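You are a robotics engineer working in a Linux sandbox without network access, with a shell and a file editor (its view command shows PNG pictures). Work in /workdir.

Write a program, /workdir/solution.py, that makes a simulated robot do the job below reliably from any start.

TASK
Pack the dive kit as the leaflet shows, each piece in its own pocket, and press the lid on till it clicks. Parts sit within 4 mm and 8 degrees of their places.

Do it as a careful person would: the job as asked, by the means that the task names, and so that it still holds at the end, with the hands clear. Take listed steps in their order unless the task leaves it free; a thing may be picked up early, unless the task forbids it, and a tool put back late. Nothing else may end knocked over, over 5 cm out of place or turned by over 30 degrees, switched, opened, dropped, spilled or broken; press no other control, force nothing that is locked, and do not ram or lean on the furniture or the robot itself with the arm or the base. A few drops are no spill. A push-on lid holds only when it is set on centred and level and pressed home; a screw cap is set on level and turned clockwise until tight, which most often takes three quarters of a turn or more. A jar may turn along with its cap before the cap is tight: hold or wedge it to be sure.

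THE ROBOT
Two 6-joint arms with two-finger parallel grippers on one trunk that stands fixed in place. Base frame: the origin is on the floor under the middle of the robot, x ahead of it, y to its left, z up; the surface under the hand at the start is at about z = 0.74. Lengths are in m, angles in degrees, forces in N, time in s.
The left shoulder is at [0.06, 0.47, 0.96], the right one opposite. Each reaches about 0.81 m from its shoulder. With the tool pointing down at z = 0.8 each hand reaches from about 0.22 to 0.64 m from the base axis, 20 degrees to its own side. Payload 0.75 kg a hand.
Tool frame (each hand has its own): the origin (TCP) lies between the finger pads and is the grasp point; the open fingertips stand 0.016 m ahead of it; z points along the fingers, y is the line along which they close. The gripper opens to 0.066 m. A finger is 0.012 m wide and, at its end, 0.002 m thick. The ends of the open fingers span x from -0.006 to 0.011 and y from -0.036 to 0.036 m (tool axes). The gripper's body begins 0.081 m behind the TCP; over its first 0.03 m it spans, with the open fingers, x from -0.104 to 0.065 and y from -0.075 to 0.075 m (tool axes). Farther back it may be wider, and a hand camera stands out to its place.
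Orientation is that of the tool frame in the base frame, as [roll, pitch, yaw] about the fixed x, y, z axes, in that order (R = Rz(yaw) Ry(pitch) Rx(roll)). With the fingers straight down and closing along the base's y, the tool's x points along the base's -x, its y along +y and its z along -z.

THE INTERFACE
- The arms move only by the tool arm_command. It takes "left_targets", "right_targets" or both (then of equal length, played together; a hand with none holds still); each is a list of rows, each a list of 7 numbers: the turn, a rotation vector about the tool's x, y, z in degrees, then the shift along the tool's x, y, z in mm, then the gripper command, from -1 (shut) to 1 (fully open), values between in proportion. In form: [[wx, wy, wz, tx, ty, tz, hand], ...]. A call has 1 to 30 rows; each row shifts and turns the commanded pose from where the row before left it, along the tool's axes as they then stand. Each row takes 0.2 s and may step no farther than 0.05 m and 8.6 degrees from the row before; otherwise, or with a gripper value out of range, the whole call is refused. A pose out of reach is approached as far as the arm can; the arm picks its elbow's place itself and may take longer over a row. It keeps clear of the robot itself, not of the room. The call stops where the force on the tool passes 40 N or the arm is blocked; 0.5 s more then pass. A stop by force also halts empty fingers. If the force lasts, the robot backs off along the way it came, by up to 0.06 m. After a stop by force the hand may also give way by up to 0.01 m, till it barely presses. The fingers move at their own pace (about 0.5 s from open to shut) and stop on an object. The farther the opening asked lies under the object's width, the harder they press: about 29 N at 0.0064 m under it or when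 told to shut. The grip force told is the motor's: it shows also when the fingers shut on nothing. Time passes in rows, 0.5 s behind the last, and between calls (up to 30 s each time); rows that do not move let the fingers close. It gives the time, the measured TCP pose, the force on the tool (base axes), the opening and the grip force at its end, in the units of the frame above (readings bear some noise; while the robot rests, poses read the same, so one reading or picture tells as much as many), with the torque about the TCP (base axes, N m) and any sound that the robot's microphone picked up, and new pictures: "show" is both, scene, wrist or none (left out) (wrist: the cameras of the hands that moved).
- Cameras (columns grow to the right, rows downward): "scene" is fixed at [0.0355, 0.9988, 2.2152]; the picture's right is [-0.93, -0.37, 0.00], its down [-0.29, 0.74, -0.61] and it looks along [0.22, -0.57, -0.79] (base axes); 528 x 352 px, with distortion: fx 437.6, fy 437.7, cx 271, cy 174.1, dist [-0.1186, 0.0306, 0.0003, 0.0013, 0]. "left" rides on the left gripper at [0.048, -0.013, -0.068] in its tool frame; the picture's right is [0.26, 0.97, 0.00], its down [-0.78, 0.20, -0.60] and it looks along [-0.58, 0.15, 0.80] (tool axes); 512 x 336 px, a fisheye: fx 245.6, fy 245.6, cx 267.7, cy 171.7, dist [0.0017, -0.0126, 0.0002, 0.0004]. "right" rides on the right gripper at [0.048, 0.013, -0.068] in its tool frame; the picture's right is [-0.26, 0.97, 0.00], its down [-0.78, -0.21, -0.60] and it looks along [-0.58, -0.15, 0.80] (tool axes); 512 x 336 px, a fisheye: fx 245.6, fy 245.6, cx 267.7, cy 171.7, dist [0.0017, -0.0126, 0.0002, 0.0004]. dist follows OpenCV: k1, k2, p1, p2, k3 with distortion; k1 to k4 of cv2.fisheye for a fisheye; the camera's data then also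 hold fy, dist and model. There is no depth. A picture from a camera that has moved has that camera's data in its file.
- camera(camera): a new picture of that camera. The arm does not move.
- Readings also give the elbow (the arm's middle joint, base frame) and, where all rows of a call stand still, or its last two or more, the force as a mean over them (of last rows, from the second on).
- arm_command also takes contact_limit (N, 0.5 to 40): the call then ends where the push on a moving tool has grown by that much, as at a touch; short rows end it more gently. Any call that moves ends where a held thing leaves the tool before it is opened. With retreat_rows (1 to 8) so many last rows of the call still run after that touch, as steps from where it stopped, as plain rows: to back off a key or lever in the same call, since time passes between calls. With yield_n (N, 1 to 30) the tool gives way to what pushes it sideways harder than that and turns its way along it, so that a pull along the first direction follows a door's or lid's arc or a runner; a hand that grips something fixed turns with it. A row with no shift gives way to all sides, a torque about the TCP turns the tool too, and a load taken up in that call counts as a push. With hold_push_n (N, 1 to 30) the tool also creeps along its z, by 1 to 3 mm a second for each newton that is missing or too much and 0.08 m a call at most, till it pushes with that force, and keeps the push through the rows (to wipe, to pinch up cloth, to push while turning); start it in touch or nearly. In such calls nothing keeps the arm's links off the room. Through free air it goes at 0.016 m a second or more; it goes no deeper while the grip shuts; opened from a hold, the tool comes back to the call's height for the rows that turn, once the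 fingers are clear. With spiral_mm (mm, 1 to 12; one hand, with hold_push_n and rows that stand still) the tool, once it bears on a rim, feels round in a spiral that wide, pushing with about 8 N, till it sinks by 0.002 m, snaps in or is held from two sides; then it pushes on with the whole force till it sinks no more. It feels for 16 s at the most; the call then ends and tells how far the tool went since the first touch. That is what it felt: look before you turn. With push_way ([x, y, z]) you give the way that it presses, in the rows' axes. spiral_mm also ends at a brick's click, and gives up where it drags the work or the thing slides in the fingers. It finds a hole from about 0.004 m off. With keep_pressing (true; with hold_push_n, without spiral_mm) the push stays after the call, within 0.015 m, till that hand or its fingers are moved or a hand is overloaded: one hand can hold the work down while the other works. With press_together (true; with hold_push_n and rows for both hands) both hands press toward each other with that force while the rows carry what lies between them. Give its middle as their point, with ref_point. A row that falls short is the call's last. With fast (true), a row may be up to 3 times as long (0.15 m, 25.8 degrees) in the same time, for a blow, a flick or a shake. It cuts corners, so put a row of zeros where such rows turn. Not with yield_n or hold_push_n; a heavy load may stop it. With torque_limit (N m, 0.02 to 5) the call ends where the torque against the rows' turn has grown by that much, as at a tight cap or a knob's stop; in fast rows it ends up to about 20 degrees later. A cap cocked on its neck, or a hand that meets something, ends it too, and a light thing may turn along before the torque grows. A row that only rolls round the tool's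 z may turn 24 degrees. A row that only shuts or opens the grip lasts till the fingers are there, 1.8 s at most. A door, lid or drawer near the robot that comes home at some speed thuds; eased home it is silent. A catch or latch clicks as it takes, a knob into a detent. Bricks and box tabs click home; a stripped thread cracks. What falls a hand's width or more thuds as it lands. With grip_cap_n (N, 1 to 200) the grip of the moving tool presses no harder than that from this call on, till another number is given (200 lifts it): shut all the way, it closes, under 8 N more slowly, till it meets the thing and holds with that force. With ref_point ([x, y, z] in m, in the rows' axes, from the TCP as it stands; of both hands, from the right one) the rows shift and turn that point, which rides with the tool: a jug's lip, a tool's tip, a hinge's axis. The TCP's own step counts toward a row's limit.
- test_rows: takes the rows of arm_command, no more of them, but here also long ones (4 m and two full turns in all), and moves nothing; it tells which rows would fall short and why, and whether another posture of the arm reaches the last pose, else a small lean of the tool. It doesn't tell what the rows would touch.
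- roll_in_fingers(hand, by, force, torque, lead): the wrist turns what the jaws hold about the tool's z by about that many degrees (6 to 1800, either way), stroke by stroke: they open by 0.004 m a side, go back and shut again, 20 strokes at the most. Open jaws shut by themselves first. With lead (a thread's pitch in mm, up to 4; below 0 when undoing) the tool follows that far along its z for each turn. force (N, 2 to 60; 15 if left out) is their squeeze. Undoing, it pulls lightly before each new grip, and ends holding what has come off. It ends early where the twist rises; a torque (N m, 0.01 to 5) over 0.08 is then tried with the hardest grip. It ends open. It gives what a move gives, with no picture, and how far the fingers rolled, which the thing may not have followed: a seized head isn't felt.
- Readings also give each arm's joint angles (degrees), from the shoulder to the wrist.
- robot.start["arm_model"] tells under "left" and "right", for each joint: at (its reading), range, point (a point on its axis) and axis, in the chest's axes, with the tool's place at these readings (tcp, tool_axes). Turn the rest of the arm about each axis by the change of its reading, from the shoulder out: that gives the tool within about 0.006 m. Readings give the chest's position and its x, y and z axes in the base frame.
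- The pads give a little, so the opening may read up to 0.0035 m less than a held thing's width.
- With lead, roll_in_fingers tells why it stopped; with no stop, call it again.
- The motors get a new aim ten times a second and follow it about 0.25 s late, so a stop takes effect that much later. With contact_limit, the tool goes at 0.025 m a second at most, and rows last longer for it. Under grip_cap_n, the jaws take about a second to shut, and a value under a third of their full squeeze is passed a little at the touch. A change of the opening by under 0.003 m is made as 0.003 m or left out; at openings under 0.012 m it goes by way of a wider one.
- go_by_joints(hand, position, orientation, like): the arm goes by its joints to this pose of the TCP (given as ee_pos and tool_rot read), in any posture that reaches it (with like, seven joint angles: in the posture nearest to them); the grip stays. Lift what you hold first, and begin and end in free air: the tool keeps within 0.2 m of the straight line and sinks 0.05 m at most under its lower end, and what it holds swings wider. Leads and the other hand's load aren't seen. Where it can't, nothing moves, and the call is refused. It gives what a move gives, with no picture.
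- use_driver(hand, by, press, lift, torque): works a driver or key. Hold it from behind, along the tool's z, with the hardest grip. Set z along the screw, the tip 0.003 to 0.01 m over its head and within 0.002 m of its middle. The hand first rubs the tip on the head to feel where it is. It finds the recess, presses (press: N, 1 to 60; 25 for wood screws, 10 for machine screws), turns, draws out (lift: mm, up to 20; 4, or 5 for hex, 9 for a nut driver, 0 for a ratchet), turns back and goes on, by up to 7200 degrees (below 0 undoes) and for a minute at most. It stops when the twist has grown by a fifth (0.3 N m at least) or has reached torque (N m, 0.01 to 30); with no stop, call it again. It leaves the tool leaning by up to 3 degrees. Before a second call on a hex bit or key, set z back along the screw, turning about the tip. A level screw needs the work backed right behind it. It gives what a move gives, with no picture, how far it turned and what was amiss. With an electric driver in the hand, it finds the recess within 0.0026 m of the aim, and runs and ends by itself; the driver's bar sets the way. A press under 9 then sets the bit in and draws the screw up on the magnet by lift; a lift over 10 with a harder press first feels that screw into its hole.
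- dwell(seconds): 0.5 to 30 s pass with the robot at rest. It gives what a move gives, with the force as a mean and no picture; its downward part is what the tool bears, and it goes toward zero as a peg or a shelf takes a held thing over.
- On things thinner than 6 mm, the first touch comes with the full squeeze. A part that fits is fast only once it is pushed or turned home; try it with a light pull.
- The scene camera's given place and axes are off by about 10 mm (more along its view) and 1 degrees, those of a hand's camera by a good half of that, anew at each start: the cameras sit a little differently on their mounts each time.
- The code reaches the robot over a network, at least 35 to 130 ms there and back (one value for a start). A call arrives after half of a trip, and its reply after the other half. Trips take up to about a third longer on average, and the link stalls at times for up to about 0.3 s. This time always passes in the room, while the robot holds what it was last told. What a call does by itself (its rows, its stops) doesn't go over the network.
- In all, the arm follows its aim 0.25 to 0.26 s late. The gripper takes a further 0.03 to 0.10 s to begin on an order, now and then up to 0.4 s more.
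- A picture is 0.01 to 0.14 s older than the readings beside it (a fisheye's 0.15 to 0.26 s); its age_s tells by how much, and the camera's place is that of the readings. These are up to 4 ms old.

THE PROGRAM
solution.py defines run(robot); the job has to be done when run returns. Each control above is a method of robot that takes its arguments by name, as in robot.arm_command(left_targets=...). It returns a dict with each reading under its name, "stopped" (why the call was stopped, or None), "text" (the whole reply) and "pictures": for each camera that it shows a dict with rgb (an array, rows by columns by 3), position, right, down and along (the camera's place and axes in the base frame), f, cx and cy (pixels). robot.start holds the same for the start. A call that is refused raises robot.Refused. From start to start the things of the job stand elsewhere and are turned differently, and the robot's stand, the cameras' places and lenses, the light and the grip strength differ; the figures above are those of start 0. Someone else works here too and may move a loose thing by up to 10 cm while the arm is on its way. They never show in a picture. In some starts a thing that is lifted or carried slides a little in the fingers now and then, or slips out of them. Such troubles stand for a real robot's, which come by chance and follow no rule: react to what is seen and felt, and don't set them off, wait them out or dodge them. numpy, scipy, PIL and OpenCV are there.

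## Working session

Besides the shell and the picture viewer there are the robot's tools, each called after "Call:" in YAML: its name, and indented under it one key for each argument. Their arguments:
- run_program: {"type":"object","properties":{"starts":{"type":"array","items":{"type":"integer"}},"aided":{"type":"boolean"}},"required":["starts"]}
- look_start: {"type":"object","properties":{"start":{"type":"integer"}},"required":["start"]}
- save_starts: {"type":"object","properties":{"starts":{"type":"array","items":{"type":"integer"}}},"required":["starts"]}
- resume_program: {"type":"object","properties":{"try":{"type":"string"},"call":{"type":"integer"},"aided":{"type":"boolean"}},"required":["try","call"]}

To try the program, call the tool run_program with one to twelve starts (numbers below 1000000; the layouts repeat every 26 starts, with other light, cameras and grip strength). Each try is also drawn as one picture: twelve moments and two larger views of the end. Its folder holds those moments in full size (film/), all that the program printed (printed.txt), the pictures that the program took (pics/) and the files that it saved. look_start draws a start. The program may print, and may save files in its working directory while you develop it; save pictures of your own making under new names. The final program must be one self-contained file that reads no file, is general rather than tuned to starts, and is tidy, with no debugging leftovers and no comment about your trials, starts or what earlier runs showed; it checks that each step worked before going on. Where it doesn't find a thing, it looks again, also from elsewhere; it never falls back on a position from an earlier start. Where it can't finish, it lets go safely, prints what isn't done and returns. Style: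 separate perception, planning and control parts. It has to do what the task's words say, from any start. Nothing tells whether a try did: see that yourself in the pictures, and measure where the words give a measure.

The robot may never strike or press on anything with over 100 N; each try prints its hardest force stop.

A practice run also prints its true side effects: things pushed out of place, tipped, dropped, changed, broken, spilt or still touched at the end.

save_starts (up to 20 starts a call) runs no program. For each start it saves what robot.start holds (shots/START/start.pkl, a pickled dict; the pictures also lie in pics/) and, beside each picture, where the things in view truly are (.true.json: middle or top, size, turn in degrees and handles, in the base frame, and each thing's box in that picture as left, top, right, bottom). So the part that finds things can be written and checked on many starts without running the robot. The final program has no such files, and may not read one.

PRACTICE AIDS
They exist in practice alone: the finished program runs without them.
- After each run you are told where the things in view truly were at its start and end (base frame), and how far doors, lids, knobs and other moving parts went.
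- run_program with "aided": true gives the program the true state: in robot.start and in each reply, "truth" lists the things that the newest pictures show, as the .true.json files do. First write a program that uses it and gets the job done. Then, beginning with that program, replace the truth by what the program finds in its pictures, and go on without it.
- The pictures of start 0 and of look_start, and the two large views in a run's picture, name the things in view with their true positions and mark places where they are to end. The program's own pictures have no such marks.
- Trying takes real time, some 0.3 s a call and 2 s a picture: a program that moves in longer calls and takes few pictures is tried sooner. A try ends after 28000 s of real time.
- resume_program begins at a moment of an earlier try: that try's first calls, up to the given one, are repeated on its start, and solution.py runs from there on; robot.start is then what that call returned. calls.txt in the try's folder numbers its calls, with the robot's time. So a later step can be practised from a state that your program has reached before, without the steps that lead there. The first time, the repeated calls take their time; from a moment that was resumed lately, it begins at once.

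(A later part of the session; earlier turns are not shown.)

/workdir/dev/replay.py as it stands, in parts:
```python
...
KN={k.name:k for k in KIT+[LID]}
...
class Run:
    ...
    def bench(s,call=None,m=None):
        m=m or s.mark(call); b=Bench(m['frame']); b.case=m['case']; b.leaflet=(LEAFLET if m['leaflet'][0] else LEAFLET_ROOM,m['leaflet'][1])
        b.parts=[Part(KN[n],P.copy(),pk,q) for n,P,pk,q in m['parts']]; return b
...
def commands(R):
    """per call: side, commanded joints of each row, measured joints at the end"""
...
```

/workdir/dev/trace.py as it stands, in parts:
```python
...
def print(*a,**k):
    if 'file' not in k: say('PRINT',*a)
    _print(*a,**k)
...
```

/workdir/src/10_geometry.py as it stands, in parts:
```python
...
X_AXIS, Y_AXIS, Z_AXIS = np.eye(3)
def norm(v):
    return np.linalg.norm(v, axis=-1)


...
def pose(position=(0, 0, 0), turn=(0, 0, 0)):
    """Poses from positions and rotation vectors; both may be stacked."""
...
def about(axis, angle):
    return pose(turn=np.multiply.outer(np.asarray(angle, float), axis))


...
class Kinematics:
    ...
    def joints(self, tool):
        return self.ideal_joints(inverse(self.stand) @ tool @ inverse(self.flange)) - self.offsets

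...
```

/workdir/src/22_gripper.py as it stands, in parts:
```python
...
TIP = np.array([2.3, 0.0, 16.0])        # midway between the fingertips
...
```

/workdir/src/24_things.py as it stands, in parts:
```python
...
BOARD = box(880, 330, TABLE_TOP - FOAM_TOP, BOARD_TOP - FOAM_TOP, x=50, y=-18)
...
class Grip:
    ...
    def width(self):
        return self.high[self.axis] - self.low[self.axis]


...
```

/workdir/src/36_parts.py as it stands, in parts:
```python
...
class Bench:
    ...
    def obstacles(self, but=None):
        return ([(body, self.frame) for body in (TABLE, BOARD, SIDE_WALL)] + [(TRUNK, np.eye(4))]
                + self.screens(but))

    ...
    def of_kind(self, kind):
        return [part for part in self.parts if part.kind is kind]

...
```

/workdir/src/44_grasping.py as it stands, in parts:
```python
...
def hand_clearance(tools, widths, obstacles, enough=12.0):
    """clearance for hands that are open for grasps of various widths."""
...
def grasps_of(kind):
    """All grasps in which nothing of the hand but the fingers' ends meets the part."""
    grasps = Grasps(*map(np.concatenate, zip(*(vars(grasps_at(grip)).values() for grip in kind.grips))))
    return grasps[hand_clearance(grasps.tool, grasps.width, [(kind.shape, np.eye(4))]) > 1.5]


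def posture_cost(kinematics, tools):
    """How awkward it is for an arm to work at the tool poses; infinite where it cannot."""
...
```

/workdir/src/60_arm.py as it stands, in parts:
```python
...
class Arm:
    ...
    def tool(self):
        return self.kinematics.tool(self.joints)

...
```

Call:
run_program:
  starts: [1,3,5,7]
  aided: true

```text
start 1: the program ran to its end; ended at 1631 s after 774 calls; force stops 0; side effects: none; picture: runs/021_start1/film.png
truly, at the start (base frame, m): silver housing middle [0.701, -0.397, 0.764], turned 42.0 degrees; kit camera middle [0.496, -0.542, 0.755], turned -170.0 degrees; twin charger middle [0.587, -0.387, 0.762], turned -49.0 degrees; yellow float middle [0.352, -0.225, 0.762], turned 159.0 degrees; green dive light middle [0.684, -0.247, 0.755], turned -178.0 degrees; blue buckle middle [0.417, -0.528, 0.753], turned 102.0 degrees; blue buckle middle [0.353, -0.352, 0.761], turned 132.0 degrees; red filter middle [0.5, -0.21, 0.774], turned 0.0 degrees; purple filter middle [0.5, -0.24, 0.774], turned 0.0 degrees; orange filter middle [0.5, -0.18, 0.774], turned 0.0 degrees; white battery middle [0.65, -0.48, 0.757], turned 166.0 degrees; white battery middle [0.5, -0.315, 0.769], turned 0.0 degrees; white battery middle [0.5, -0.345, 0.769], turned 0.0 degrees; black knob screw middle [0.471, -0.407, 0.761], turned 17.0 degrees; black knob screw middle [0.576, -0.29, 0.761], turned 71.0 degrees; clear case lid middle [0.476, 0.349, 0.779], turned 35.0 degrees
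truly, at the end (base frame, m): silver housing middle [0.56, 0.118, 0.786], turned -90.0 degrees; kit camera middle [0.561, 0.035, 0.789], turned -90.0 degrees; twin charger middle [0.561, -0.033, 0.788], turned 90.0 degrees; yellow float middle [0.446, 0.098, 0.787], turned -90.0 degrees; green dive light middle [0.496, -0.058, 0.787], turned 145.0 degrees; blue buckle middle [0.444, -0.06, 0.79], turned -90.0 degrees; blue buckle middle [0.444, 0.001, 0.79], turned 90.0 degrees; red filter middle [0.498, 0.145, 0.782], turned 0.0 degrees; purple filter middle [0.498, 0.117, 0.782], turned 180.0 degrees; orange filter middle [0.498, 0.089, 0.782], turned 0.0 degrees; white battery middle [0.496, -0.004, 0.786], turned -179.0 degrees; white battery middle [0.497, 0.053, 0.786], turned 179.0 degrees; white battery middle [0.496, 0.024, 0.786], turned 0.0 degrees; black knob screw middle [0.54, -0.088, 0.783], turned 116.0 degrees; black knob screw middle [0.578, -0.089, 0.783], turned 176.0 degrees; clear case lid middle [0.511, 0.03, 0.812], turned 90.0 degrees
The kit is packed and the lid has clicked home.

start 3: the program ran to its end; ended at 1870 s after 771 calls; force stops 0; side effects: none; picture: runs/021_start3/film.png
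truly, at the start (base frame, m): silver housing middle [0.665, -0.134, 0.766], turned -93.0 degrees; kit camera middle [0.722, -0.331, 0.755], turned 179.0 degrees; twin charger middle [0.68, -0.468, 0.758], turned -165.0 degrees; yellow float middle [0.339, -0.224, 0.762], turned 55.0 degrees; green dive light middle [0.436, -0.513, 0.755], turned 66.0 degrees; blue buckle middle [0.566, -0.543, 0.753], turned 47.0 degrees; blue buckle middle [0.319, -0.431, 0.76], turned 40.0 degrees; red filter middle [0.5, -0.21, 0.774], turned 0.0 degrees; purple filter middle [0.5, -0.24, 0.774], turned 0.0 degrees; orange filter middle [0.5, -0.18, 0.774], turned 0.0 degrees; white battery middle [0.617, -0.316, 0.765], turned 114.0 degrees; white battery middle [0.449, -0.324, 0.765], turned -48.0 degrees; white battery middle [0.5, -0.345, 0.769], turned 0.0 degrees; black knob screw middle [0.422, -0.167, 0.761], turned -165.0 degrees; black knob screw middle [0.603, -0.425, 0.761], turned 83.0 degrees; clear case lid middle [0.5, 0.308, 0.779], turned 0.0 degrees
truly, at the end (base frame, m): silver housing middle [0.665, -0.134, 0.766], turned -93.0 degrees; kit camera middle [0.56, 0.033, 0.789], turned -90.0 degrees; twin charger middle [0.559, -0.034, 0.788], turned -89.0 degrees; yellow float middle [0.443, 0.098, 0.787], turned -90.0 degrees; green dive light middle [0.495, -0.058, 0.787], turned 2.0 degrees; blue buckle middle [0.444, -0.059, 0.79], turned -90.0 degrees; blue buckle middle [0.444, 0.001, 0.79], turned -90.0 degrees; red filter middle [0.495, 0.145, 0.782], turned 0.0 degrees; purple filter middle [0.495, 0.118, 0.782], turned 0.0 degrees; orange filter middle [0.495, 0.089, 0.782], turned -180.0 degrees; white battery middle [0.496, 0.024, 0.786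], turned -180.0 degrees; white battery middle [0.495, 0.052, 0.786], turned -180.0 degrees; white battery middle [0.496, -0.005, 0.786], turned 180.0 degrees; black knob screw middle [0.577, -0.088, 0.783], turned 180.0 degrees; black knob screw middle [0.539, -0.088, 0.783], turned 131.0 degrees; clear case lid middle [0.5, 0.308, 0.779], turned 0.0 degrees
Setback: no hand can take the housing
Setback: no hand can take the housing
Setback: no hand can take the housing
Setback: no hand can take the housing
Setback: no hand can take the housing
Setback: no hand can take the housing
Setback: no hand can take the housing
Setback: no hand can take the housing
Not packed: housing
The lid is not on.

start 5: the program ran to its end; ended at 1830 s after 797 calls; force stops 1, the hardest at 40 N; side effects: none; picture: runs/021_start5/film.png
truly, at the start (base frame, m): silver housing middle [0.699, -0.246, 0.768], turned -67.0 degrees; kit camera middle [0.446, -0.302, 0.763], turned 174.0 degrees; twin charger middle [0.711, -0.519, 0.754], turned 77.0 degrees; yellow float middle [0.434, -0.167, 0.762], turned -179.0 degrees; green dive light middle [0.641, -0.398, 0.763], turned -96.0 degrees; blue buckle middle [0.415, -0.088, 0.761], turned -116.0 degrees; blue buckle middle [0.383, -0.45, 0.761], turned -145.0 degrees; red filter middle [0.55, -0.21, 0.774], turned 0.0 degrees; purple filter middle [0.55, -0.24, 0.774], turned 0.0 degrees; orange filter middle [0.55, -0.18, 0.774], turned 0.0 degrees; white battery middle [0.53, -0.522, 0.757], turned 89.0 degrees; white battery middle [0.55, -0.315, 0.769], turned 0.0 degrees; white battery middle [0.575, -0.397, 0.765], turned -47.0 degrees; black knob screw middle [0.695, -0.354, 0.753], turned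 90.0 degrees; black knob screw middle [0.383, -0.334, 0.753], turned -88.0 degrees; clear case lid middle [0.629, 0.337, 0.779], turned -172.0 degrees
truly, at the end (base frame, m): silver housing middle [0.699, -0.246, 0.768], turned -67.0 degrees; kit camera middle [0.611, 0.034, 0.789], turned -90.0 degrees; twin charger middle [0.611, -0.033, 0.788], turned 90.0 degrees; yellow float middle [0.495, 0.098, 0.787], turned -90.0 degrees; green dive light middle [0.546, -0.058, 0.787], turned -6.0 degrees; blue buckle middle [0.495, 0.001, 0.79], turned -90.0 degrees; blue buckle middle [0.495, -0.059, 0.79], turned 90.0 degrees; red filter middle [0.547, 0.145, 0.782], turned -180.0 degrees; purple filter middle [0.547, 0.117, 0.782], turned -180.0 degrees; orange filter middle [0.547, 0.089, 0.782], turned 180.0 degrees; white battery middle [0.546, -0.004, 0.786], turned -178.0 degrees; white battery middle [0.546, 0.053, 0.786], turned 0.0 degrees; white battery middle [0.546, 0.024, 0.786], turned 1.0 degrees; black knob screw middle [0.629, -0.087, 0.784], turned 139.0 degrees; black knob screw middle [0.591, -0.087, 0.784], turned -136.0 degrees; clear case lid middle [0.629, 0.337, 0.779], turned -172.0 degrees
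Setback: no hand can take the housing
Setback: no hand can take the housing
Setback: stopped in row 5 (left hand): the force on the tool passed its limit at 40 N (the readings are from after the stop); the commanded pose is now the measured one
Setback: no hand can take the housing
Setback: no hand can take the housing
Setback: no hand can take the housing
Setback: no hand can take the housing
Setback: no hand can take the housing
Setback: no hand can take the housing
Not packed: housing
The lid is not on.

start 7: the program ran to its end; ended at 1568 s after 737 calls; force stops 0; side effects: none; picture: runs/021_start7/film.png
truly, at the start (base frame, m): silver housing middle [0.61, -0.19, 0.768], turned -85.0 degrees; kit camera middle [0.376, -0.296, 0.763], turned 32.0 degrees; twin charger middle [0.61, -0.448, 0.762], turned 32.0 degrees; yellow float middle [0.339, -0.133, 0.762], turned 123.0 degrees; green dive light middle [0.701, -0.255, 0.755], turned 102.0 degrees; blue buckle middle [0.366, -0.51, 0.753], turned -49.0 degrees; blue buckle middle [0.539, -0.504, 0.753], turned -7.0 degrees; red filter middle [0.5, -0.21, 0.774], turned 0.0 degrees; purple filter middle [0.5, -0.24, 0.774], turned 0.0 degrees; orange filter middle [0.5, -0.18, 0.774], turned 0.0 degrees; white battery middle [0.462, -0.503, 0.757], turned 35.0 degrees; white battery middle [0.5, -0.315, 0.769], turned 0.0 degrees; white battery middle [0.5, -0.345, 0.769], turned 0.0 degrees; black knob screw middle [0.616, -0.371, 0.761], turned 121.0 degrees; black knob screw middle [0.753, -0.365, 0.762], turned 101.0 degrees; clear case lid middle [0.5, 0.308, 0.779], turned 0.0 degrees
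truly, at the end (base frame, m): silver housing middle [0.56, 0.118, 0.786], turned -90.0 degrees; kit camera middle [0.559, 0.033, 0.789], turned -90.0 degrees; twin charger middle [0.559, -0.035, 0.788], turned 90.0 degrees; yellow float middle [0.443, 0.097, 0.787], turned 90.0 degrees; green dive light middle [0.495, -0.057, 0.787], turned 76.0 degrees; blue buckle middle [0.443, -0.06, 0.79], turned 90.0 degrees; blue buckle middle [0.443, 0.0, 0.79], turned -90.0 degrees; red filter middle [0.495, 0.146, 0.782], turned 180.0 degrees; purple filter middle [0.496, 0.116, 0.782], turned 0.0 degrees; orange filter middle [0.496, 0.088, 0.782], turned -180.0 degrees; white battery middle [0.495, -0.005, 0.786], turned 180.0 degrees; white battery middle [0.496, 0.053, 0.786], turned 180.0 degrees; white battery middle [0.495, 0.023, 0.786], turned 180.0 degrees; black knob screw middle [0.578, -0.089, 0.783], turned 176.0 degrees; black knob screw middle [0.54, -0.089, 0.783], turned -34.0 degrees; clear case lid middle [0.509, 0.03, 0.812], turned 90.0 degrees
The kit is packed and the lid has clicked home.
```

```bash
cd /workdir; head -34 runs/021_start3/trace.txt | cut -c1-200; echo; head -34 runs/021_start5/trace.txt | cut -c1-200;  grep -n -B12 -A8 STOPPED.*40 runs/021_start5/trace.txt | cut -c1-200; cat dev/replay.py
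```

```text
   9 find_case q0.95 4.4s [509.9  32.  784.3]
  22 find_case q0.89 2.3s [507.3  26.3 781.5]
  32 ready 10s [10, 10] case [513.6  31.7 788. ] gauge [-3.6 -1.7  0.   0.   0.  -0.1] [array([-0.5, -0.2,  0.3,  1.1, -1.1,  0.8]), array([-0.5,  0.5,  0.1,  2. , -1.5,  2.1])]
  32 leaflet True [ 89 240 -47] 1
  46 search 55s 30 views {'thorough': False} missing []
  46    found float 0.82 [ 254 -171  -26] err[ 0.1 -0.   0.2] yaw0.5 tilt0/0
  46    found light 0.72 [544 -74 -33] err[ 0.3 -1.2  0.5] yaw0.0 tilt0/0
  46    found buckle 0.93 [574  57 -35] err[ 1.2 -1.3  0.2] yaw-0.4 tilt0/0
  46    found buckle 0.87 [ 461 -191  -29] err[-0.3 -0.4 -0.7] yaw-0.9 tilt20/20
  46    found red filter 0.88 [240  -9 -14] err[ 0.6 -0.5 -0.1] yaw-0.7 tilt0/0
  46    found purple filter 0.87 [271 -10 -14] err[ 0.2 -0.6  0.1] yaw-0.5 tilt0/0
  46    found orange filter 0.90 [210 -10 -14] err[ 0.3 -0.4  0.1] yaw-0.6 tilt0/0
  46    found lid 0.92 [-278  -10   -9] err[-0.2  0.   0.3] yaw-0.0 tilt0/0
  46    found housing 0.80 [164 155 -21] err[ 0.5 -0.1  0.9] yaw0.8 tilt12/13
  46    found camera 0.83 [362 213 -32] err[ 1.1 -0.7  1.4] yaw0.4 tilt0/0
  46    found charger 0.94 [498 171 -28] err[ 0.9 -0.1  1.6] yaw-0.4 tilt11/11
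  46    found screw 0.85 [197 -88 -27] err[-0.4 -0.4 -0.4] yaw0.0 tilt90/90
  46    found screw 0.80 [456  94 -27] err[ 1.  -0.6  0.2] yaw0.0 tilt90/90
  46    found battery 0.89 [354 -61 -23] err[ 0.3 -0.2  0.2] yaw-0.8 tilt0/0
  46    found battery 0.86 [375 -10 -19] err[ 0.2 -0.2  0.2] yaw0.1 tilt0/0
  46    found battery 0.79 [346 107 -23] err[ 0.3 -0.4  0.3] yaw0.5 tilt0/0
  46 == housing
  48   seen True 0.76 2s [164 156 -20] err[0.6 0.1 1.5] yaw0.3 tilt12/13
  48 PRINT Setback: no hand can take the housing
  50 recovered; holding False
  52   seen True 0.70 2s [164 156 -22] err[ 1.  -0.   0.2] yaw1.5 tilt12/13
  52 PRINT Setback: no hand can take the housing
  53 recovered; holding False
  53   FAILED cpu 37s clock 242 real 226
  53 == camera
  55   seen True 0.86 0s [362 213 -32] err[ 0.9 -0.6  1.1] yaw0.5 tilt0/0
  55   pick right w46 tilt40 margin11 tip [10.  0.  1.] 
  57   confirm True err[ 0.6 -1.1  1.9] yaw0.4 tilt0/0
  66     hand q0.97 shown0.90  w-0.8 [ 0.  -0.1 -0.2 -0.1 -0.  -0.1] err[ 0.  -0.4  1.6] yaw0.3 tilt1/1

   9 find_case q0.97 4.4s [568.7  19.1 797.1]
  21 find_case q0.96 2.0s [560.6  30.4 790.2]
  32 ready 11s [10, 10] case [556.   34.6 788. ] gauge [ 4.  -4.6  0.   0.   0.  -0.6] [array([-0.6,  0.2, -0.3, -0.6,  3.3, -3.4]), array([ 1.5, -0.1, -0.3, -2.9, -0.1, -3.6])]
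  32 leaflet True [100 226 -48] -4
  46 search 70s 30 views {'thorough': False} missing []
  46    found float 0.84 [ 197 -126  -26] err[-0.2  0.3 -0.1] yaw-0.4 tilt0/0
  46    found light 0.77 [428  81 -25] err[ 0.3 -0.2  0.3] yaw0.0 tilt0/0
  46    found buckle 0.93 [ 480 -177  -27] err[ 0.4  0.3 -0. ] yaw0.1 tilt0/0
  46    found buckle 0.89 [ 118 -145  -27] err[-0.1 -0.2  0.1] yaw-0.5 tilt0/0
  46    found red filter 0.91 [240 -10 -14] err[ 0.1 -0.  -0.1] yaw-0.5 tilt0/0
  46    found purple filter 0.94 [270 -10 -14] err[ 0.1  0.3 -0. ] yaw0.4 tilt0/0
  46    found orange filter 0.94 [210 -10 -14] err[-0.1  0.   0.2] yaw-0.2 tilt0/0
  46    found lid 0.97 [-309   69   -9] err[-0.1  1.8 -0.3] yaw-0.1 tilt2/3
  46    found housing 0.75 [276 139 -20] err[0.3 0.1 0.1] yaw0.1 tilt0/0
  46    found camera 0.91 [ 332 -114  -24] err[0.3 0.  0.6] yaw-0.5 tilt0/0
  46    found charger 0.83 [550 151 -34] err[ 0.3 -0.6  0.2] yaw-0.5 tilt0/0
  46    found screw 0.84 [384 135 -35] err[ 0.2 -0.1  0.1] yaw0.0 tilt90/91
  46    found screw 0.82 [ 364 -178  -36] err[-0.6  0.3 -0.5] yaw0.0 tilt90/91
  46    found battery 0.97 [552 -30 -31] err[ 0.3  0.2 -0. ] yaw-0.2 tilt0/0
  46    found battery 0.94 [427  15 -23] err[0.3 0.1 0. ] yaw-0.2 tilt0/0
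  46    found battery 0.86 [345 -10 -19] err[0.4 0.1 0.2] yaw-0.2 tilt0/0
  46 == housing
  48   seen True 0.79 2s [276 139 -20] err[0.5 0.  0.5] yaw-0.0 tilt0/0
  48 PRINT Setback: no hand can take the housing
  50 recovered; holding False
  52   seen True 0.84 2s [276 139 -19] err[0.5 0.3 0.6] yaw-0.4 tilt0/0
  52 PRINT Setback: no hand can take the housing
  53 recovered; holding False
  53   FAILED cpu 22s clock 224 real 220
  53 == camera
  55   seen True 0.90 0s [ 332 -114  -24] err[ 0.  -0.3  0.9] yaw-0.5 tilt0/0
  55   pick right w46 tilt30 margin13 tip [ 0.  0. -3.] 
  57   confirm True err[0.  0.  0.8] yaw-0.4 tilt0/0
  67     hand q0.71 shown0.88  w-0.8 [ 0.3 -0.1 -0.1 -0.1  0.4  0.2] err[-0.2 -0.7  0.7] yaw-0.4 tilt0/0
41-  82   pick right w46 tilt30 margin26 tip [ 0.  0. -3.] 
42-  84   confirm True err[ 0.5 -0.5  1. ] yaw0.0 tilt0/0
43-  92     hand q0.94 shown0.84  w-0.8 [-0.1 -0.1 -0.2 -0.1  0.1 -0.1] err[ 0.1 -0.2  0.1] yaw-0.4 tilt1/1
44-  92   to [ -70 -146  -24] tilt0/30
45-  95     hand q0.93 shown0.84  w-0.8 [ 1.7 -0.  -2.3 -0.1  0.3 -0. ] err[-0.2  0.5  0.4] yaw0.0 tilt1/1
46- 100     lower left 3.0 [-2.  -2.1 -3.  -0.6  0.4  0.1]
47- 105   seen True 0.94 0s [ -71 -144  -24] err[-0.2  0.2  0.9] yaw-0.3 tilt0/0
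48- 105   pick left w46 tilt30 margin6 tip [-10.   0.   1.] 
49- 108   confirm True err[-1.2 -0.5  0.4] yaw-0.2 tilt0/0
50- 117     hand q0.90 shown0.85  w-0.8 [ 0.6  0.1  0.1 -0.   0.  -0.2] err[-0.4 -0.6 -0.2] yaw0.1 tilt0/0
51- 117   to [-4 47 11] tilt10/32
52- 120     hand q0.84 shown0.83  w-0.8 [ 1.1  0.3 -0.4  1.3  0.3  1. ] err[ 1.2 -1.3  0.3] yaw-0.2 tilt12/11
53: 121 STOPPED stopped in row 5 (left hand): the force on the tool passed its limit at 40 N (the readings are from after the stop); the commanded pose is now the measured one
54- 121 PRINT Setback: stopped in row 5 (left hand): the force on the tool passed its limit at 40 N (the readings are from after the stop); the commanded pose is now the measured one
55- 123 recovered; holding True
56- 123   to [-4 47 11] tilt10/32
57- 125     hand q0.88 shown0.84  w-0.8 [ 0.  -0.4  0.8 -0.1 -2.4 -0.2] err[ 0.6 -1.6  0.1] yaw-0.3 tilt9/10
58- 134     lower left -1.9 [ 0.2 -0.4  1.9 -0.3  0.   0.1]
59- 134     insert True (0, 0, 0)
60- 137   seat camera 1 q0.87 shown1.00 off [ 0.2 -0.8 -2. ] err[-0.8 -0.8 -1.5] yaw0.4 tilt3/0
61- 137   done cpu 18s clock 385 real 349
"""offline access to a traced run"""
from data import *
KN={k.name:k for k in KIT+[LID]}
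def kind_of(name): return ([k for n,k in KN.items() if n in name]+[None])[0]
class Run:
    def __init__(s,run):
        s.log,s.marks=pickle.load(open(glob.glob(f'/workdir/runs/{run}*/log.pkl')[0],'rb')); st=s.log[0]['reply']
        s.arms={h:Arm(FakeRobot(st),h) for h in ('left','right')}; m=s.marks[0]; s.gauge=m['gauge']; s.frame=m['frame']
        for h,a in s.arms.items():
            d=m['arms'][h]; a.mount=d['mount']; a.kinematics.offsets,a.kinematics.stand,a.kinematics.flange=d['offsets'],d['stand'],d['flange']
    def mark(s,call): return [m for m in s.marks if m['call']<=call][-1]
    def bench(s,call=None,m=None):
        m=m or s.mark(call); b=Bench(m['frame']); b.case=m['case']; b.leaflet=(LEAFLET if m['leaflet'][0] else LEAFLET_ROOM,m['leaflet'][1])
        b.parts=[Part(KN[n],P.copy(),pk,q) for n,P,pk,q in m['parts']]; return b
    def view(s,i):
        r=s.log[i]['reply']; h=[h for h in r['pictures'] if h!='scene'][0]; a=s.arms[h]; a.read(r); v=a.view(); v.call=i; v.arm=a; v.tool=a.tool; return v
    def pics(s,tag='',lo=1,hi=10**9): return [i for i,l in enumerate(s.log) if lo<=i<=hi and l['reply'] and l['reply'].get('pictures') and tag in l['tag']]
    def views(s,tag='',lo=1,hi=10**9): return [s.view(i) for i in s.pics(tag,lo,hi)]
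    def truth(s,call=10**9):
        T={}
        for l in s.log[:call+1]:
            for t in (l['reply'] or {}).get('truth',[]): T[t['name']]=t
        return T
    def things(s,call=10**9):
        T=[]
        for l in s.log[:call+1]:
            for t in (l['reply'] or {}).get('truth',[]):
                if kind_of(t['name']): T=[u for u in T if u['name']!=t['name'] or norm(np.subtract(u['centre'],t['centre']))>0.008]+[t]
        return T
    def place(s,t): return carry(inverse(s.gauge),np.array(t['centre'])*1000)
    def tpose(s,t): return inverse(s.gauge)@tpose(t)
    def loc(s,p): return carry(inverse(s.frame),p).round(0).astype(int)
def save(name,ims,cols=4):
    h=max(i.shape[0] for i in ims); w=max(i.shape[1] for i in ims); rows=(len(ims)+cols-1)//cols; out=np.zeros((rows*h,min(cols,len(ims))*w,3),np.uint8)
    for k,i in enumerate(ims): out[k//cols*h:k//cols*h+i.shape[0],k%cols*w:k%cols*w+i.shape[1]]=i
    cv2.imwrite(f'/workdir/view/{name}.png',out)
def commands(R):
    """per call: side, commanded joints of each row, measured joints at the end"""
    cmd={h:None for h in R.arms}; out={}
    for i,l in enumerate(R.log):
        r=l['reply']
        if not r or i==0: continue
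        if l['name']=='go_by_joints':
            h=l['kw']['hand']; T=pose(np.array(l['kw']['position'])*1000); T[:3,:3]=Rotation.from_euler('xyz',l['kw']['orientation'],degrees=True).as_matrix(); Ts=[T]
        elif l['name']=='arm_command':
            h='left' if 'left_targets' in l['kw'] else 'right'; T=cmd[h]; Ts=[]
            for row in l['kw'][h+'_targets']: T=T@pose(row[3:6],row[:3]); Ts.append(T)
        else: continue
        a=R.arms[h]; a.read(r); cmd[h]=a.reading if r['stopped'] else T
        out[i]=(h,a.kinematics.ideal_joints(np.array(Ts)),a.joints.copy())
    return out
def hand_cases(R):
    """(call, kind, view, tool, grasp, truth) for each in-hand fit"""
    out=[]
    for m in R.marks:
        if m['label']=='hand':
            i=R.pics(hi=m['call'])[-1]; v=R.view(i); R.arms[v.arm.side].read(R.log[m['call']]['reply']); k=KN[m['parts'][m['hold'][0]][0]]
            tool=v.arm.tool; P=tool@inverse(m['hold'][1]); T=[t for t in R.log[i]['reply'].get('truth',[]) if kind_of(t['name']) is k]
            out.append((m['call'],k,v,tool,m['hold'][1],min(T,key=lambda t:norm(R.place(t)-P[:3,3])) if T else None))
    return out
```

View /workdir/runs/021_start5/film.png

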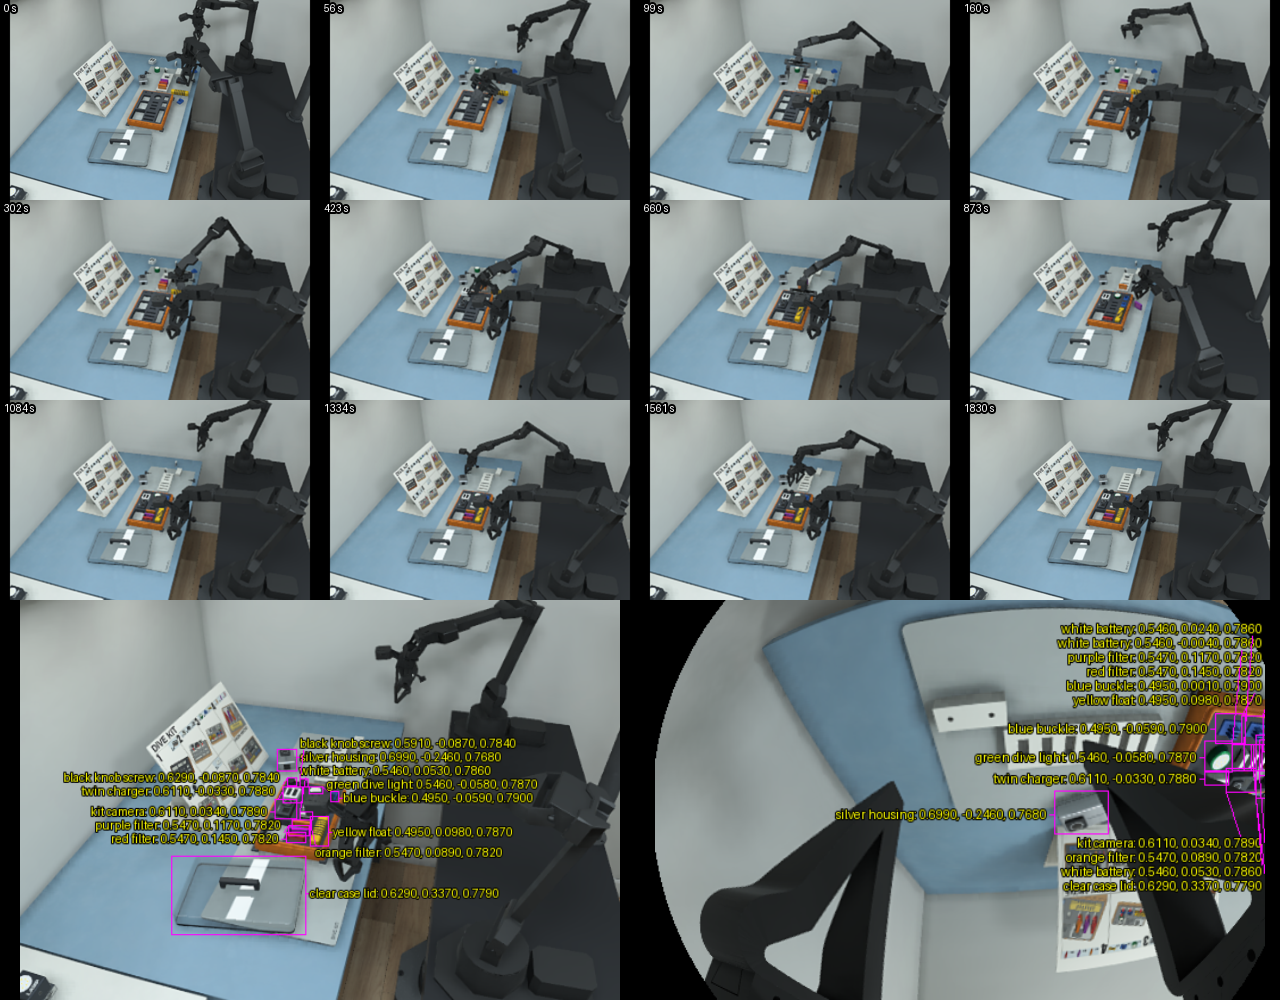

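```bash
cd /workdir/dev; cat > v1.py <<'EOF'
from replay import *
R=Run('021_start5'); C=commands(R)
for i in range(117,127):
    l=R.log[i]; r=l['reply']; print(i,l['name'],l['tag'],len(l['kw'].get('left_targets',[])), 'q',C[i][2].round(1),'cmd',C[i][1][-1].round(1),r['left_contact_force'],r['left_joint angles'])
print(R.log[121]['reply']['text']); print(np.round(R.log[121]['kw']['left_targets'],1)); print(C[121][1].round(1))
print(R.log[120]['kw'])
EOF
python v1.py
```

```text
117 arm_command fit/pick 7 q [ 57.1  59.3  46.4 -21.2  91.6 -42.3] cmd [ 57.1  56.1  45.6 -21.6  92.  -42.5] [2.6, -3.8, -7.1] [57.1, 59.2, 0.0, 46.5, -21.3, 91.6, -42.3]
118 arm_command fit/bring_over 30 q [ 33.   62.5  31.4  21.1  60.6 110.7] cmd [ 32.6  61.9  30.4  21.9  60.5 110.8] [-7.5, 4.5, -0.1] [32.9, 62.5, 0.0, 31.4, 21.2, 60.5, 110.6]
119 arm_command fit/bring_over 4 q [ 31.9  63.8  30.5  23.1  59.4 116.3] cmd [ 31.7  63.   29.9  23.5  59.1 116.5] [-20.7, 12.5, -0.8] [31.9, 63.9, 0.0, 30.5, 23.1, 59.4, 116.3]
120 go_by_joints fit/bring_over 0 q [ 31.8  64.3  29.6  23.   59.9 116.5] cmd [ 31.7  63.   29.9  23.5  59.1 116.5] [-6.4, 4.0, 1.2] [31.8, 64.3, 0.0, 29.7, 23.1, 59.7, 116.4]
121 arm_command fit/insert/lower 5 q [ 31.7  64.6  24.9  23.3  63.  117.9] cmd [ 31.5  67.8  21.4  23.3  64.4 118.5] [8.0, -4.8, 0.6] [31.6, 64.7, 0.0, 24.8, 23.3, 63.0, 117.7]
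122 go_by_joints fit/recover 0 q [ 31.6  63.9  24.5  23.2  63.6 117.8] cmd [ 31.6  62.7  24.6  23.1  63.  118. ] [-19.8, 11.0, -0.6] [31.6, 63.9, 0.0, 24.5, 23.2, 63.5, 117.8]
123 arm_command fit/recover 4 q [ 31.6  63.7  24.5  23.2  63.6 117.8] cmd [ 31.6  62.7  24.6  23.1  63.  118. ] [-19.7, 12.2, -0.6] [31.6, 63.9, 0.0, 24.1, 23.2, 63.8, 117.8]
124 arm_command fit/bring_over 5 q [ 31.9  65.9  30.4  23.3  59.4 116.4] cmd [ 32.   63.   30.6  23.5  59.1 116.3] [22.7, -13.6, -1.5] [31.9, 66.0, 0.0, 30.1, 23.5, 59.5, 116.3]
125 go_by_joints fit/bring_over 0 q [ 31.9  65.6  31.1  23.5  59.  116.4] cmd [ 32.   63.   30.6  23.5  59.1 116.3] [22.3, -13.5, -1.6] [31.9, 65.7, 0.0, 30.8, 23.6, 59.2, 116.3]
126 arm_command fit/insert 3 q [ 31.3  64.8  34.8  27.2  54.4 112.1] cmd [ 31.   61.6  34.8  27.6  54.2 111.6] [22.8, -15.2, -4.1] [31.3, 65.0, 0.0, 34.5, 27.3, 54.6, 112.0]
clock: 366.2
left_ee_pos: [0.6093, 0.0486, 0.8747]
left_tool_rot: [-166.8, -33.2, -92.2]
left_contact_force: [8.0, -4.8, 0.6]
left_wrist_torque: [0.21, 0.14, -0.08]
left_gripper_width: 0.0452
left_grip_force: 31.1
left_joint angles: [31.6, 64.7, 0.0, 24.8, 23.3, 63.0, 117.7]
left_elbow: [0.3129, 0.3141, 1.0351]
right_ee_pos: [0.3581, -0.3803, 0.9818]
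right_tool_rot: [179.9, 15.6, 179.6]
right_contact_force: [1.1, 0.2, 0.1]
right_wrist_torque: [-0.03, 0.05, -0.04]
right_gripper_width: 0.066
right_grip_force: 0.0
right_joint angles: [20.2, -16.0, 0.0, 123.6, -6.3, 57.9, 23.2]
right_elbow: [0.0361, -0.479, 1.265]
left joints allow a turn about the tool's z of: [290.0, -50.0]
chest position: [0.0001, 0.0, 0.9602]
chest axes: [[1.0, 0.0, 0.0], [0.0, 1.0, 0.0], [0.0, 0.0, 1.0]]
stops so far: 1, the hardest at 40 N
stopped in row 5 (left hand): the force on the tool passed its limit at 40 N (the readings are from after the stop); the commanded pose is now the measured one
[[-0.6 -0.5 -0.1 -2.2  0.1  2.1  0.1]
 [-0.4  0.  -0.2 -0.3  0.2  1.6  0.1]
 [-0.4  0.  -0.2 -0.4  0.4  1.5  0.1]
 [-0.4  0.  -0.2 -0.5  0.5  1.4  0.1]
 [ 0.   0.   0.   0.   0.   0.   0.1]]
[[ 31.6  64.6  27.1  23.1  61.1 117.2]
 [ 31.6  65.7  25.2  23.2  62.2 117.7]
 [ 31.5  66.8  23.3  23.3  63.3 118.1]
 [ 31.5  67.8  21.4  23.3  64.4 118.5]
 [ 31.5  67.8  21.4  23.3  64.4 118.5]]
{'hand': 'left', 'position': [0.6097444495072147, 0.0502467898615406, 0.8648433320993483], 'orientation': [-165.96729837513917, -33.07341105255276, -92.23886323313442], 'like': [31.69167113842508, 63.04017597279299, 0.0, 29.920467617885652, 23.46027007068128, 59.14803278816381, 116.51802115145074]}
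```

```bash
cd /workdir/dev; cat > v2.py <<'EOF'
from replay import *
rows=[]
for n in ['021_start1','021_start3','021_start5','021_start7']:
    R=Run(n)
    for i,l in enumerate(R.log):
        r=l['reply']
        if r and i and l['name']=='arm_command' and 'lower' not in l['tag'] and 'press' not in l['tag']:
            h='left' if 'left_targets' in l['kw'] else 'right'; q=r[h+'_joint angles']; rows.append((q[3],norm(np.array(r[h+'_contact_force'])),q[1]))
    if n in('021_start3','021_start5'):
        b=R.bench(48); part=b.of_kind(KN['housing'])[0]; arm=R.arms['right']; G=grasps_of(part.kind); print(n,part.pose[:3,3],'leaflet',b.leaflet[1][:3,3])
        for lean in (0,6,-6,12,-12,20,-20,26,-26):
            T=part.pose@G.tool@pose(TIP)@about(X_AXIS,lean)@pose(-TIP); c=posture_cost(arm.kinematics,T); ok=np.isfinite(c)
            if ok.any():
                rooms={nm:(hand_clearance(T[ok],G.width[ok],[o])>1).sum() for nm,o in [('leaflet',b.leaflet),('board',(BOARD,b.frame))]}
                print('  lean',lean,ok.sum(),rooms,'all',(hand_clearance(T[ok],G.width[ok],b.obstacles(part))>1).sum(),'elbow max',np.nanmax(arm.kinematics.joints(T[ok])[:,2]).round())
            else: print('  lean',lean,0)
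    del R
rows=np.array(rows)
for lo,hi in zip([17,24,28,32,36,42,50,60,80],[24,28,32,36,42,50,60,80,170]):
    s=rows[(rows[:,0]>=lo)&(rows[:,0]<hi)]
    if len(s): print(lo,hi,len(s),np.quantile(s[:,1],[.5,.9,1]).round())
EOF
python v2.py; grep -h "housing\|camera\|float" ../alltrue.txt | awk '{print}' | cut -c1-90 | head -80
```

```text
021_start3 [ 669.46 -131.95  767.5 ] leaflet [753.41 -57.11 740.61]
  lean 0 0
  lean 6 0
  lean -6 0
  lean 12 15 {'leaflet': np.int64(15), 'board': np.int64(0)} all 0 elbow max 65.0
  lean -12 16 {'leaflet': np.int64(16), 'board': np.int64(0)} all 0 elbow max 65.0
  lean 20 11 {'leaflet': np.int64(11), 'board': np.int64(0)} all 0 elbow max 69.0
  lean -20 33 {'leaflet': np.int64(33), 'board': np.int64(0)} all 0 elbow max 69.0
  lean 26 77 {'leaflet': np.int64(77), 'board': np.int64(74)} all 74 elbow max 58.0
  lean -26 138 {'leaflet': np.int64(138), 'board': np.int64(89)} all 28 elbow max 66.0
021_start5 [ 698.37 -239.89  768.49] leaflet [782.96 -63.3  740.31]
  lean 0 0
  lean 6 0
  lean -6 0
  lean 12 0
  lean -12 0
  lean 20 0
  lean -20 0
  lean 26 352 {'leaflet': np.int64(352), 'board': np.int64(179)} all 164 elbow max 77.0
  lean -26 372 {'leaflet': np.int64(372), 'board': np.int64(197)} all 175 elbow max 75.0
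24 28 7 [20. 24. 26.]
28 32 19 [23. 26. 27.]
32 36 69 [13. 25. 28.]
36 42 163 [13. 25. 27.]
42 50 276 [10. 23. 27.]
50 60 613 [ 7. 20. 26.]
60 80 577 [ 7. 18. 23.]
80 170 522 [10. 14. 18.]
  kit camera         [0.65, -0.32, 0.763] yaw    18.0 tilt   0 z [0.748, 0.779] size [0.06
  silver housing     [0.61, -0.19, 0.768] yaw   -85.0 tilt   0 z [0.748, 0.788] size [0.08
  yellow float       [0.389, -0.279, 0.762] yaw  -156.0 tilt   0 z [0.748, 0.776] size [0.
  kit camera         [0.496, -0.542, 0.755] yaw  -170.0 tilt   0 z [0.74, 0.771] size [0.0
  silver housing     [0.701, -0.397, 0.764] yaw    42.0 tilt   6 z [0.74, 0.788] size [0.0
  yellow float       [0.352, -0.225, 0.762] yaw   159.0 tilt   0 z [0.748, 0.776] size [0.
  kit camera         [0.671, -0.316, 0.761] yaw  -121.0 tilt   9 z [0.74, 0.782] size [0.0
  silver housing     [0.631, -0.188, 0.768] yaw   -25.0 tilt   0 z [0.748, 0.788] size [0.
  yellow float       [0.393, -0.173, 0.762] yaw   -27.0 tilt   0 z [0.748, 0.776] size [0.
  kit camera         [0.722, -0.331, 0.755] yaw   179.0 tilt   0 z [0.74, 0.771] size [0.0
  silver housing     [0.665, -0.134, 0.766] yaw   -93.0 tilt  13 z [0.74, 0.793] size [0.0
  yellow float       [0.339, -0.224, 0.762] yaw    55.0 tilt   0 z [0.748, 0.776] size [0.
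  kit camera         [0.335, -0.293, 0.763] yaw    79.0 tilt   0 z [0.748, 0.779] size [0.
  silver housing     [0.623, -0.204, 0.768] yaw  -129.0 tilt   0 z [0.748, 0.788] size [0.
  yellow float       [0.358, -0.092, 0.762] yaw  -105.0 tilt   0 z [0.748, 0.776] size [0.
  kit camera         [0.446, -0.302, 0.763] yaw   174.0 tilt   0 z [0.748, 0.779] size [0.
  silver housing     [0.699, -0.246, 0.768] yaw   -67.0 tilt   0 z [0.748, 0.788] size [0.
  yellow float       [0.434, -0.167, 0.762] yaw  -179.0 tilt   0 z [0.748, 0.776] size [0.
  kit camera         [0.336, -0.159, 0.763] yaw   161.0 tilt   0 z [0.748, 0.779] size [0.
  silver housing     [0.669, -0.184, 0.766] yaw   -93.0 tilt  12 z [0.74, 0.792] size [0.0
  yellow float       [0.362, -0.299, 0.762] yaw   -31.0 tilt   0 z [0.748, 0.776] size [0.
  kit camera         [0.376, -0.296, 0.763] yaw    32.0 tilt   0 z [0.748, 0.779] size [0.
  silver housing     [0.61, -0.19, 0.768] yaw   -85.0 tilt   0 z [0.748, 0.788] size [0.08
  yellow float       [0.339, -0.133, 0.762] yaw   123.0 tilt   0 z [0.748, 0.776] size [0.
  kit camera         [0.571, -0.357, 0.763] yaw   -16.0 tilt   0 z [0.748, 0.779] size [0.
  silver housing     [0.56, -0.24, 0.768] yaw   -85.0 tilt   0 z [0.748, 0.788] size [0.08
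  yellow float       [0.367, -0.269, 0.762] yaw  -113.0 tilt   0 z [0.748, 0.776] size [0.
  kit camera         [0.625, -0.301, 0.763] yaw    82.0 tilt   0 z [0.748, 0.779] size [0.
  silver housing     [0.694, -0.168, 0.768] yaw    11.0 tilt   0 z [0.748, 0.788] size [0.
  yellow float       [0.407, 0.017, 0.762] yaw   116.0 tilt   0 z [0.748, 0.776] size [0.1
  kit camera         [0.598, -0.259, 0.763] yaw    41.0 tilt   0 z [0.748, 0.779] size [0.
  silver housing     [0.364, -0.04, 0.768] yaw   -99.0 tilt   0 z [0.748, 0.788] size [0.0
  yellow float       [0.405, -0.183, 0.762] yaw   -64.0 tilt   0 z [0.748, 0.776] size [0.
  kit camera         [0.64, -0.319, 0.763] yaw  -180.0 tilt   0 z [0.748, 0.779] size [0.0
  silver housing     [0.642, -0.189, 0.768] yaw  -138.0 tilt   0 z [0.748, 0.788] size [0.
  yellow float       [0.358, -0.185, 0.762] yaw   130.0 tilt   0 z [0.748, 0.776] size [0.
  kit camera         [0.748, -0.33, 0.755] yaw   145.0 tilt   0 z [0.74, 0.771] size [0.06
  silver housing     [0.652, -0.239, 0.768] yaw   104.0 tilt   0 z [0.748, 0.788] size [0.
  yellow float       [0.351, 0.002, 0.762] yaw  -128.0 tilt   0 z [0.748, 0.776] size [0.1
  kit camera         [0.635, -0.443, 0.76] yaw   -36.0 tilt   7 z [0.74, 0.78] size [0.066
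  silver housing     [0.575, -0.257, 0.768] yaw   -82.0 tilt   0 z [0.748, 0.788] size [0.
  yellow float       [0.319, -0.207, 0.762] yaw    -8.0 tilt   0 z [0.748, 0.776] size [0.
  kit camera         [0.602, -0.35, 0.763] yaw   -31.0 tilt   0 z [0.748, 0.779] size [0.0
  silver housing     [0.711, -0.376, 0.76] yaw   180.0 tilt   0 z [0.74, 0.78] size [0.08,
  yellow float       [0.359, -0.252, 0.762] yaw   166.0 tilt   0 z [0.748, 0.776] size [0.
  kit camera         [0.632, -0.523, 0.755] yaw   -57.0 tilt   0 z [0.74, 0.771] size [0.0
  silver housing     [0.66, -0.176, 0.768] yaw   -22.0 tilt   0 z [0.748, 0.788] size [0.0
  yellow float       [0.433, -0.183, 0.762] yaw   177.0 tilt   0 z [0.748, 0.776] size [0.
  kit camera         [0.715, -0.307, 0.762] yaw    70.0 tilt  12 z [0.74, 0.784] size [0.0
  silver housing     [0.686, -0.189, 0.768] yaw  -154.0 tilt   0 z [0.748, 0.788] size [0.
  yellow float       [0.376, -0.204, 0.762] yaw    88.0 tilt   0 z [0.748, 0.776] size [0.
  kit camera         [0.588, -0.369, 0.763] yaw    36.0 tilt   0 z [0.748, 0.779] size [0.
  silver housing     [0.58, -0.224, 0.768] yaw  -166.0 tilt   0 z [0.748, 0.788] size [0.0
  yellow float       [0.362, -0.277, 0.762] yaw    71.0 tilt   0 z [0.748, 0.776] size [0.
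  kit camera         [0.517, -0.43, 0.763] yaw   161.0 tilt   0 z [0.748, 0.779] size [0.0
  silver housing     [0.638, -0.198, 0.768] yaw   168.0 tilt   0 z [0.748, 0.788] size [0.
  yellow float       [0.357, -0.247, 0.762] yaw  -134.0 tilt   0 z [0.748, 0.776] size [0.
  kit camera         [0.413, -0.106, 0.763] yaw   170.0 tilt   0 z [0.748, 0.779] size [0.
  silver housing     [0.679, -0.221, 0.768] yaw    49.0 tilt   0 z [0.748, 0.788] size [0.
  yellow float       [0.396, 0.113, 0.762] yaw   133.0 tilt   0 z [0.748, 0.776] size [0.1
  kit camera         [0.451, -0.526, 0.755] yaw   175.0 tilt   0 z [0.74, 0.771] size [0.0
  silver housing     [0.602, -0.223, 0.768] yaw  -180.0 tilt   0 z [0.748, 0.788] size [0.
  yellow float       [0.341, -0.148, 0.762] yaw    75.0 tilt   0 z [0.748, 0.776] size [0.
  kit camera         [0.689, -0.37, 0.76] yaw  -126.0 tilt   7 z [0.74, 0.779] size [0.066
  silver housing     [0.635, -0.221, 0.768] yaw    37.0 tilt   0 z [0.748, 0.788] size [0.
  yellow float       [0.411, -0.517, 0.754] yaw   179.0 tilt   0 z [0.74, 0.768] size [0.1
  kit camera         [0.743, -0.284, 0.755] yaw   -37.0 tilt   0 z [0.74, 0.771] size [0.0
  silver housing     [0.638, -0.216, 0.768] yaw  -179.0 tilt   0 z [0.748, 0.788] size [0.
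  yellow float       [0.347, -0.253, 0.762] yaw    47.0 tilt   0 z [0.748, 0.776] size [0.
  kit camera         [0.772, -0.325, 0.755] yaw  -178.0 tilt   0 z [0.74, 0.771] size [0.0
  silver housing     [0.349, -0.104, 0.768] yaw   118.0 tilt   0 z [0.748, 0.788] size [0.
  yellow float       [0.385, -0.318, 0.762] yaw   -65.0 tilt   0 z [0.748, 0.776] size [0.
  kit camera         [0.41, -0.296, 0.763] yaw   -15.0 tilt   0 z [0.748, 0.779] size [0.0
  silver housing     [0.573, -0.489, 0.765] yaw   -30.0 tilt   7 z [0.74, 0.79] size [0.08
  yellow float       [0.35, 0.071, 0.762] yaw    98.0 tilt   0 z [0.748, 0.776] size [0.11
  kit camera         [0.617, -0.355, 0.761] yaw    -3.0 tilt  11 z [0.74, 0.783] size [0.0
  silver housing     [0.55, -0.241, 0.768] yaw  -159.0 tilt   0 z [0.748, 0.788] size [0.0
  yellow float       [0.295, -0.275, 0.762] yaw  -126.0 tilt   0 z [0.748, 0.776] size [0.
```

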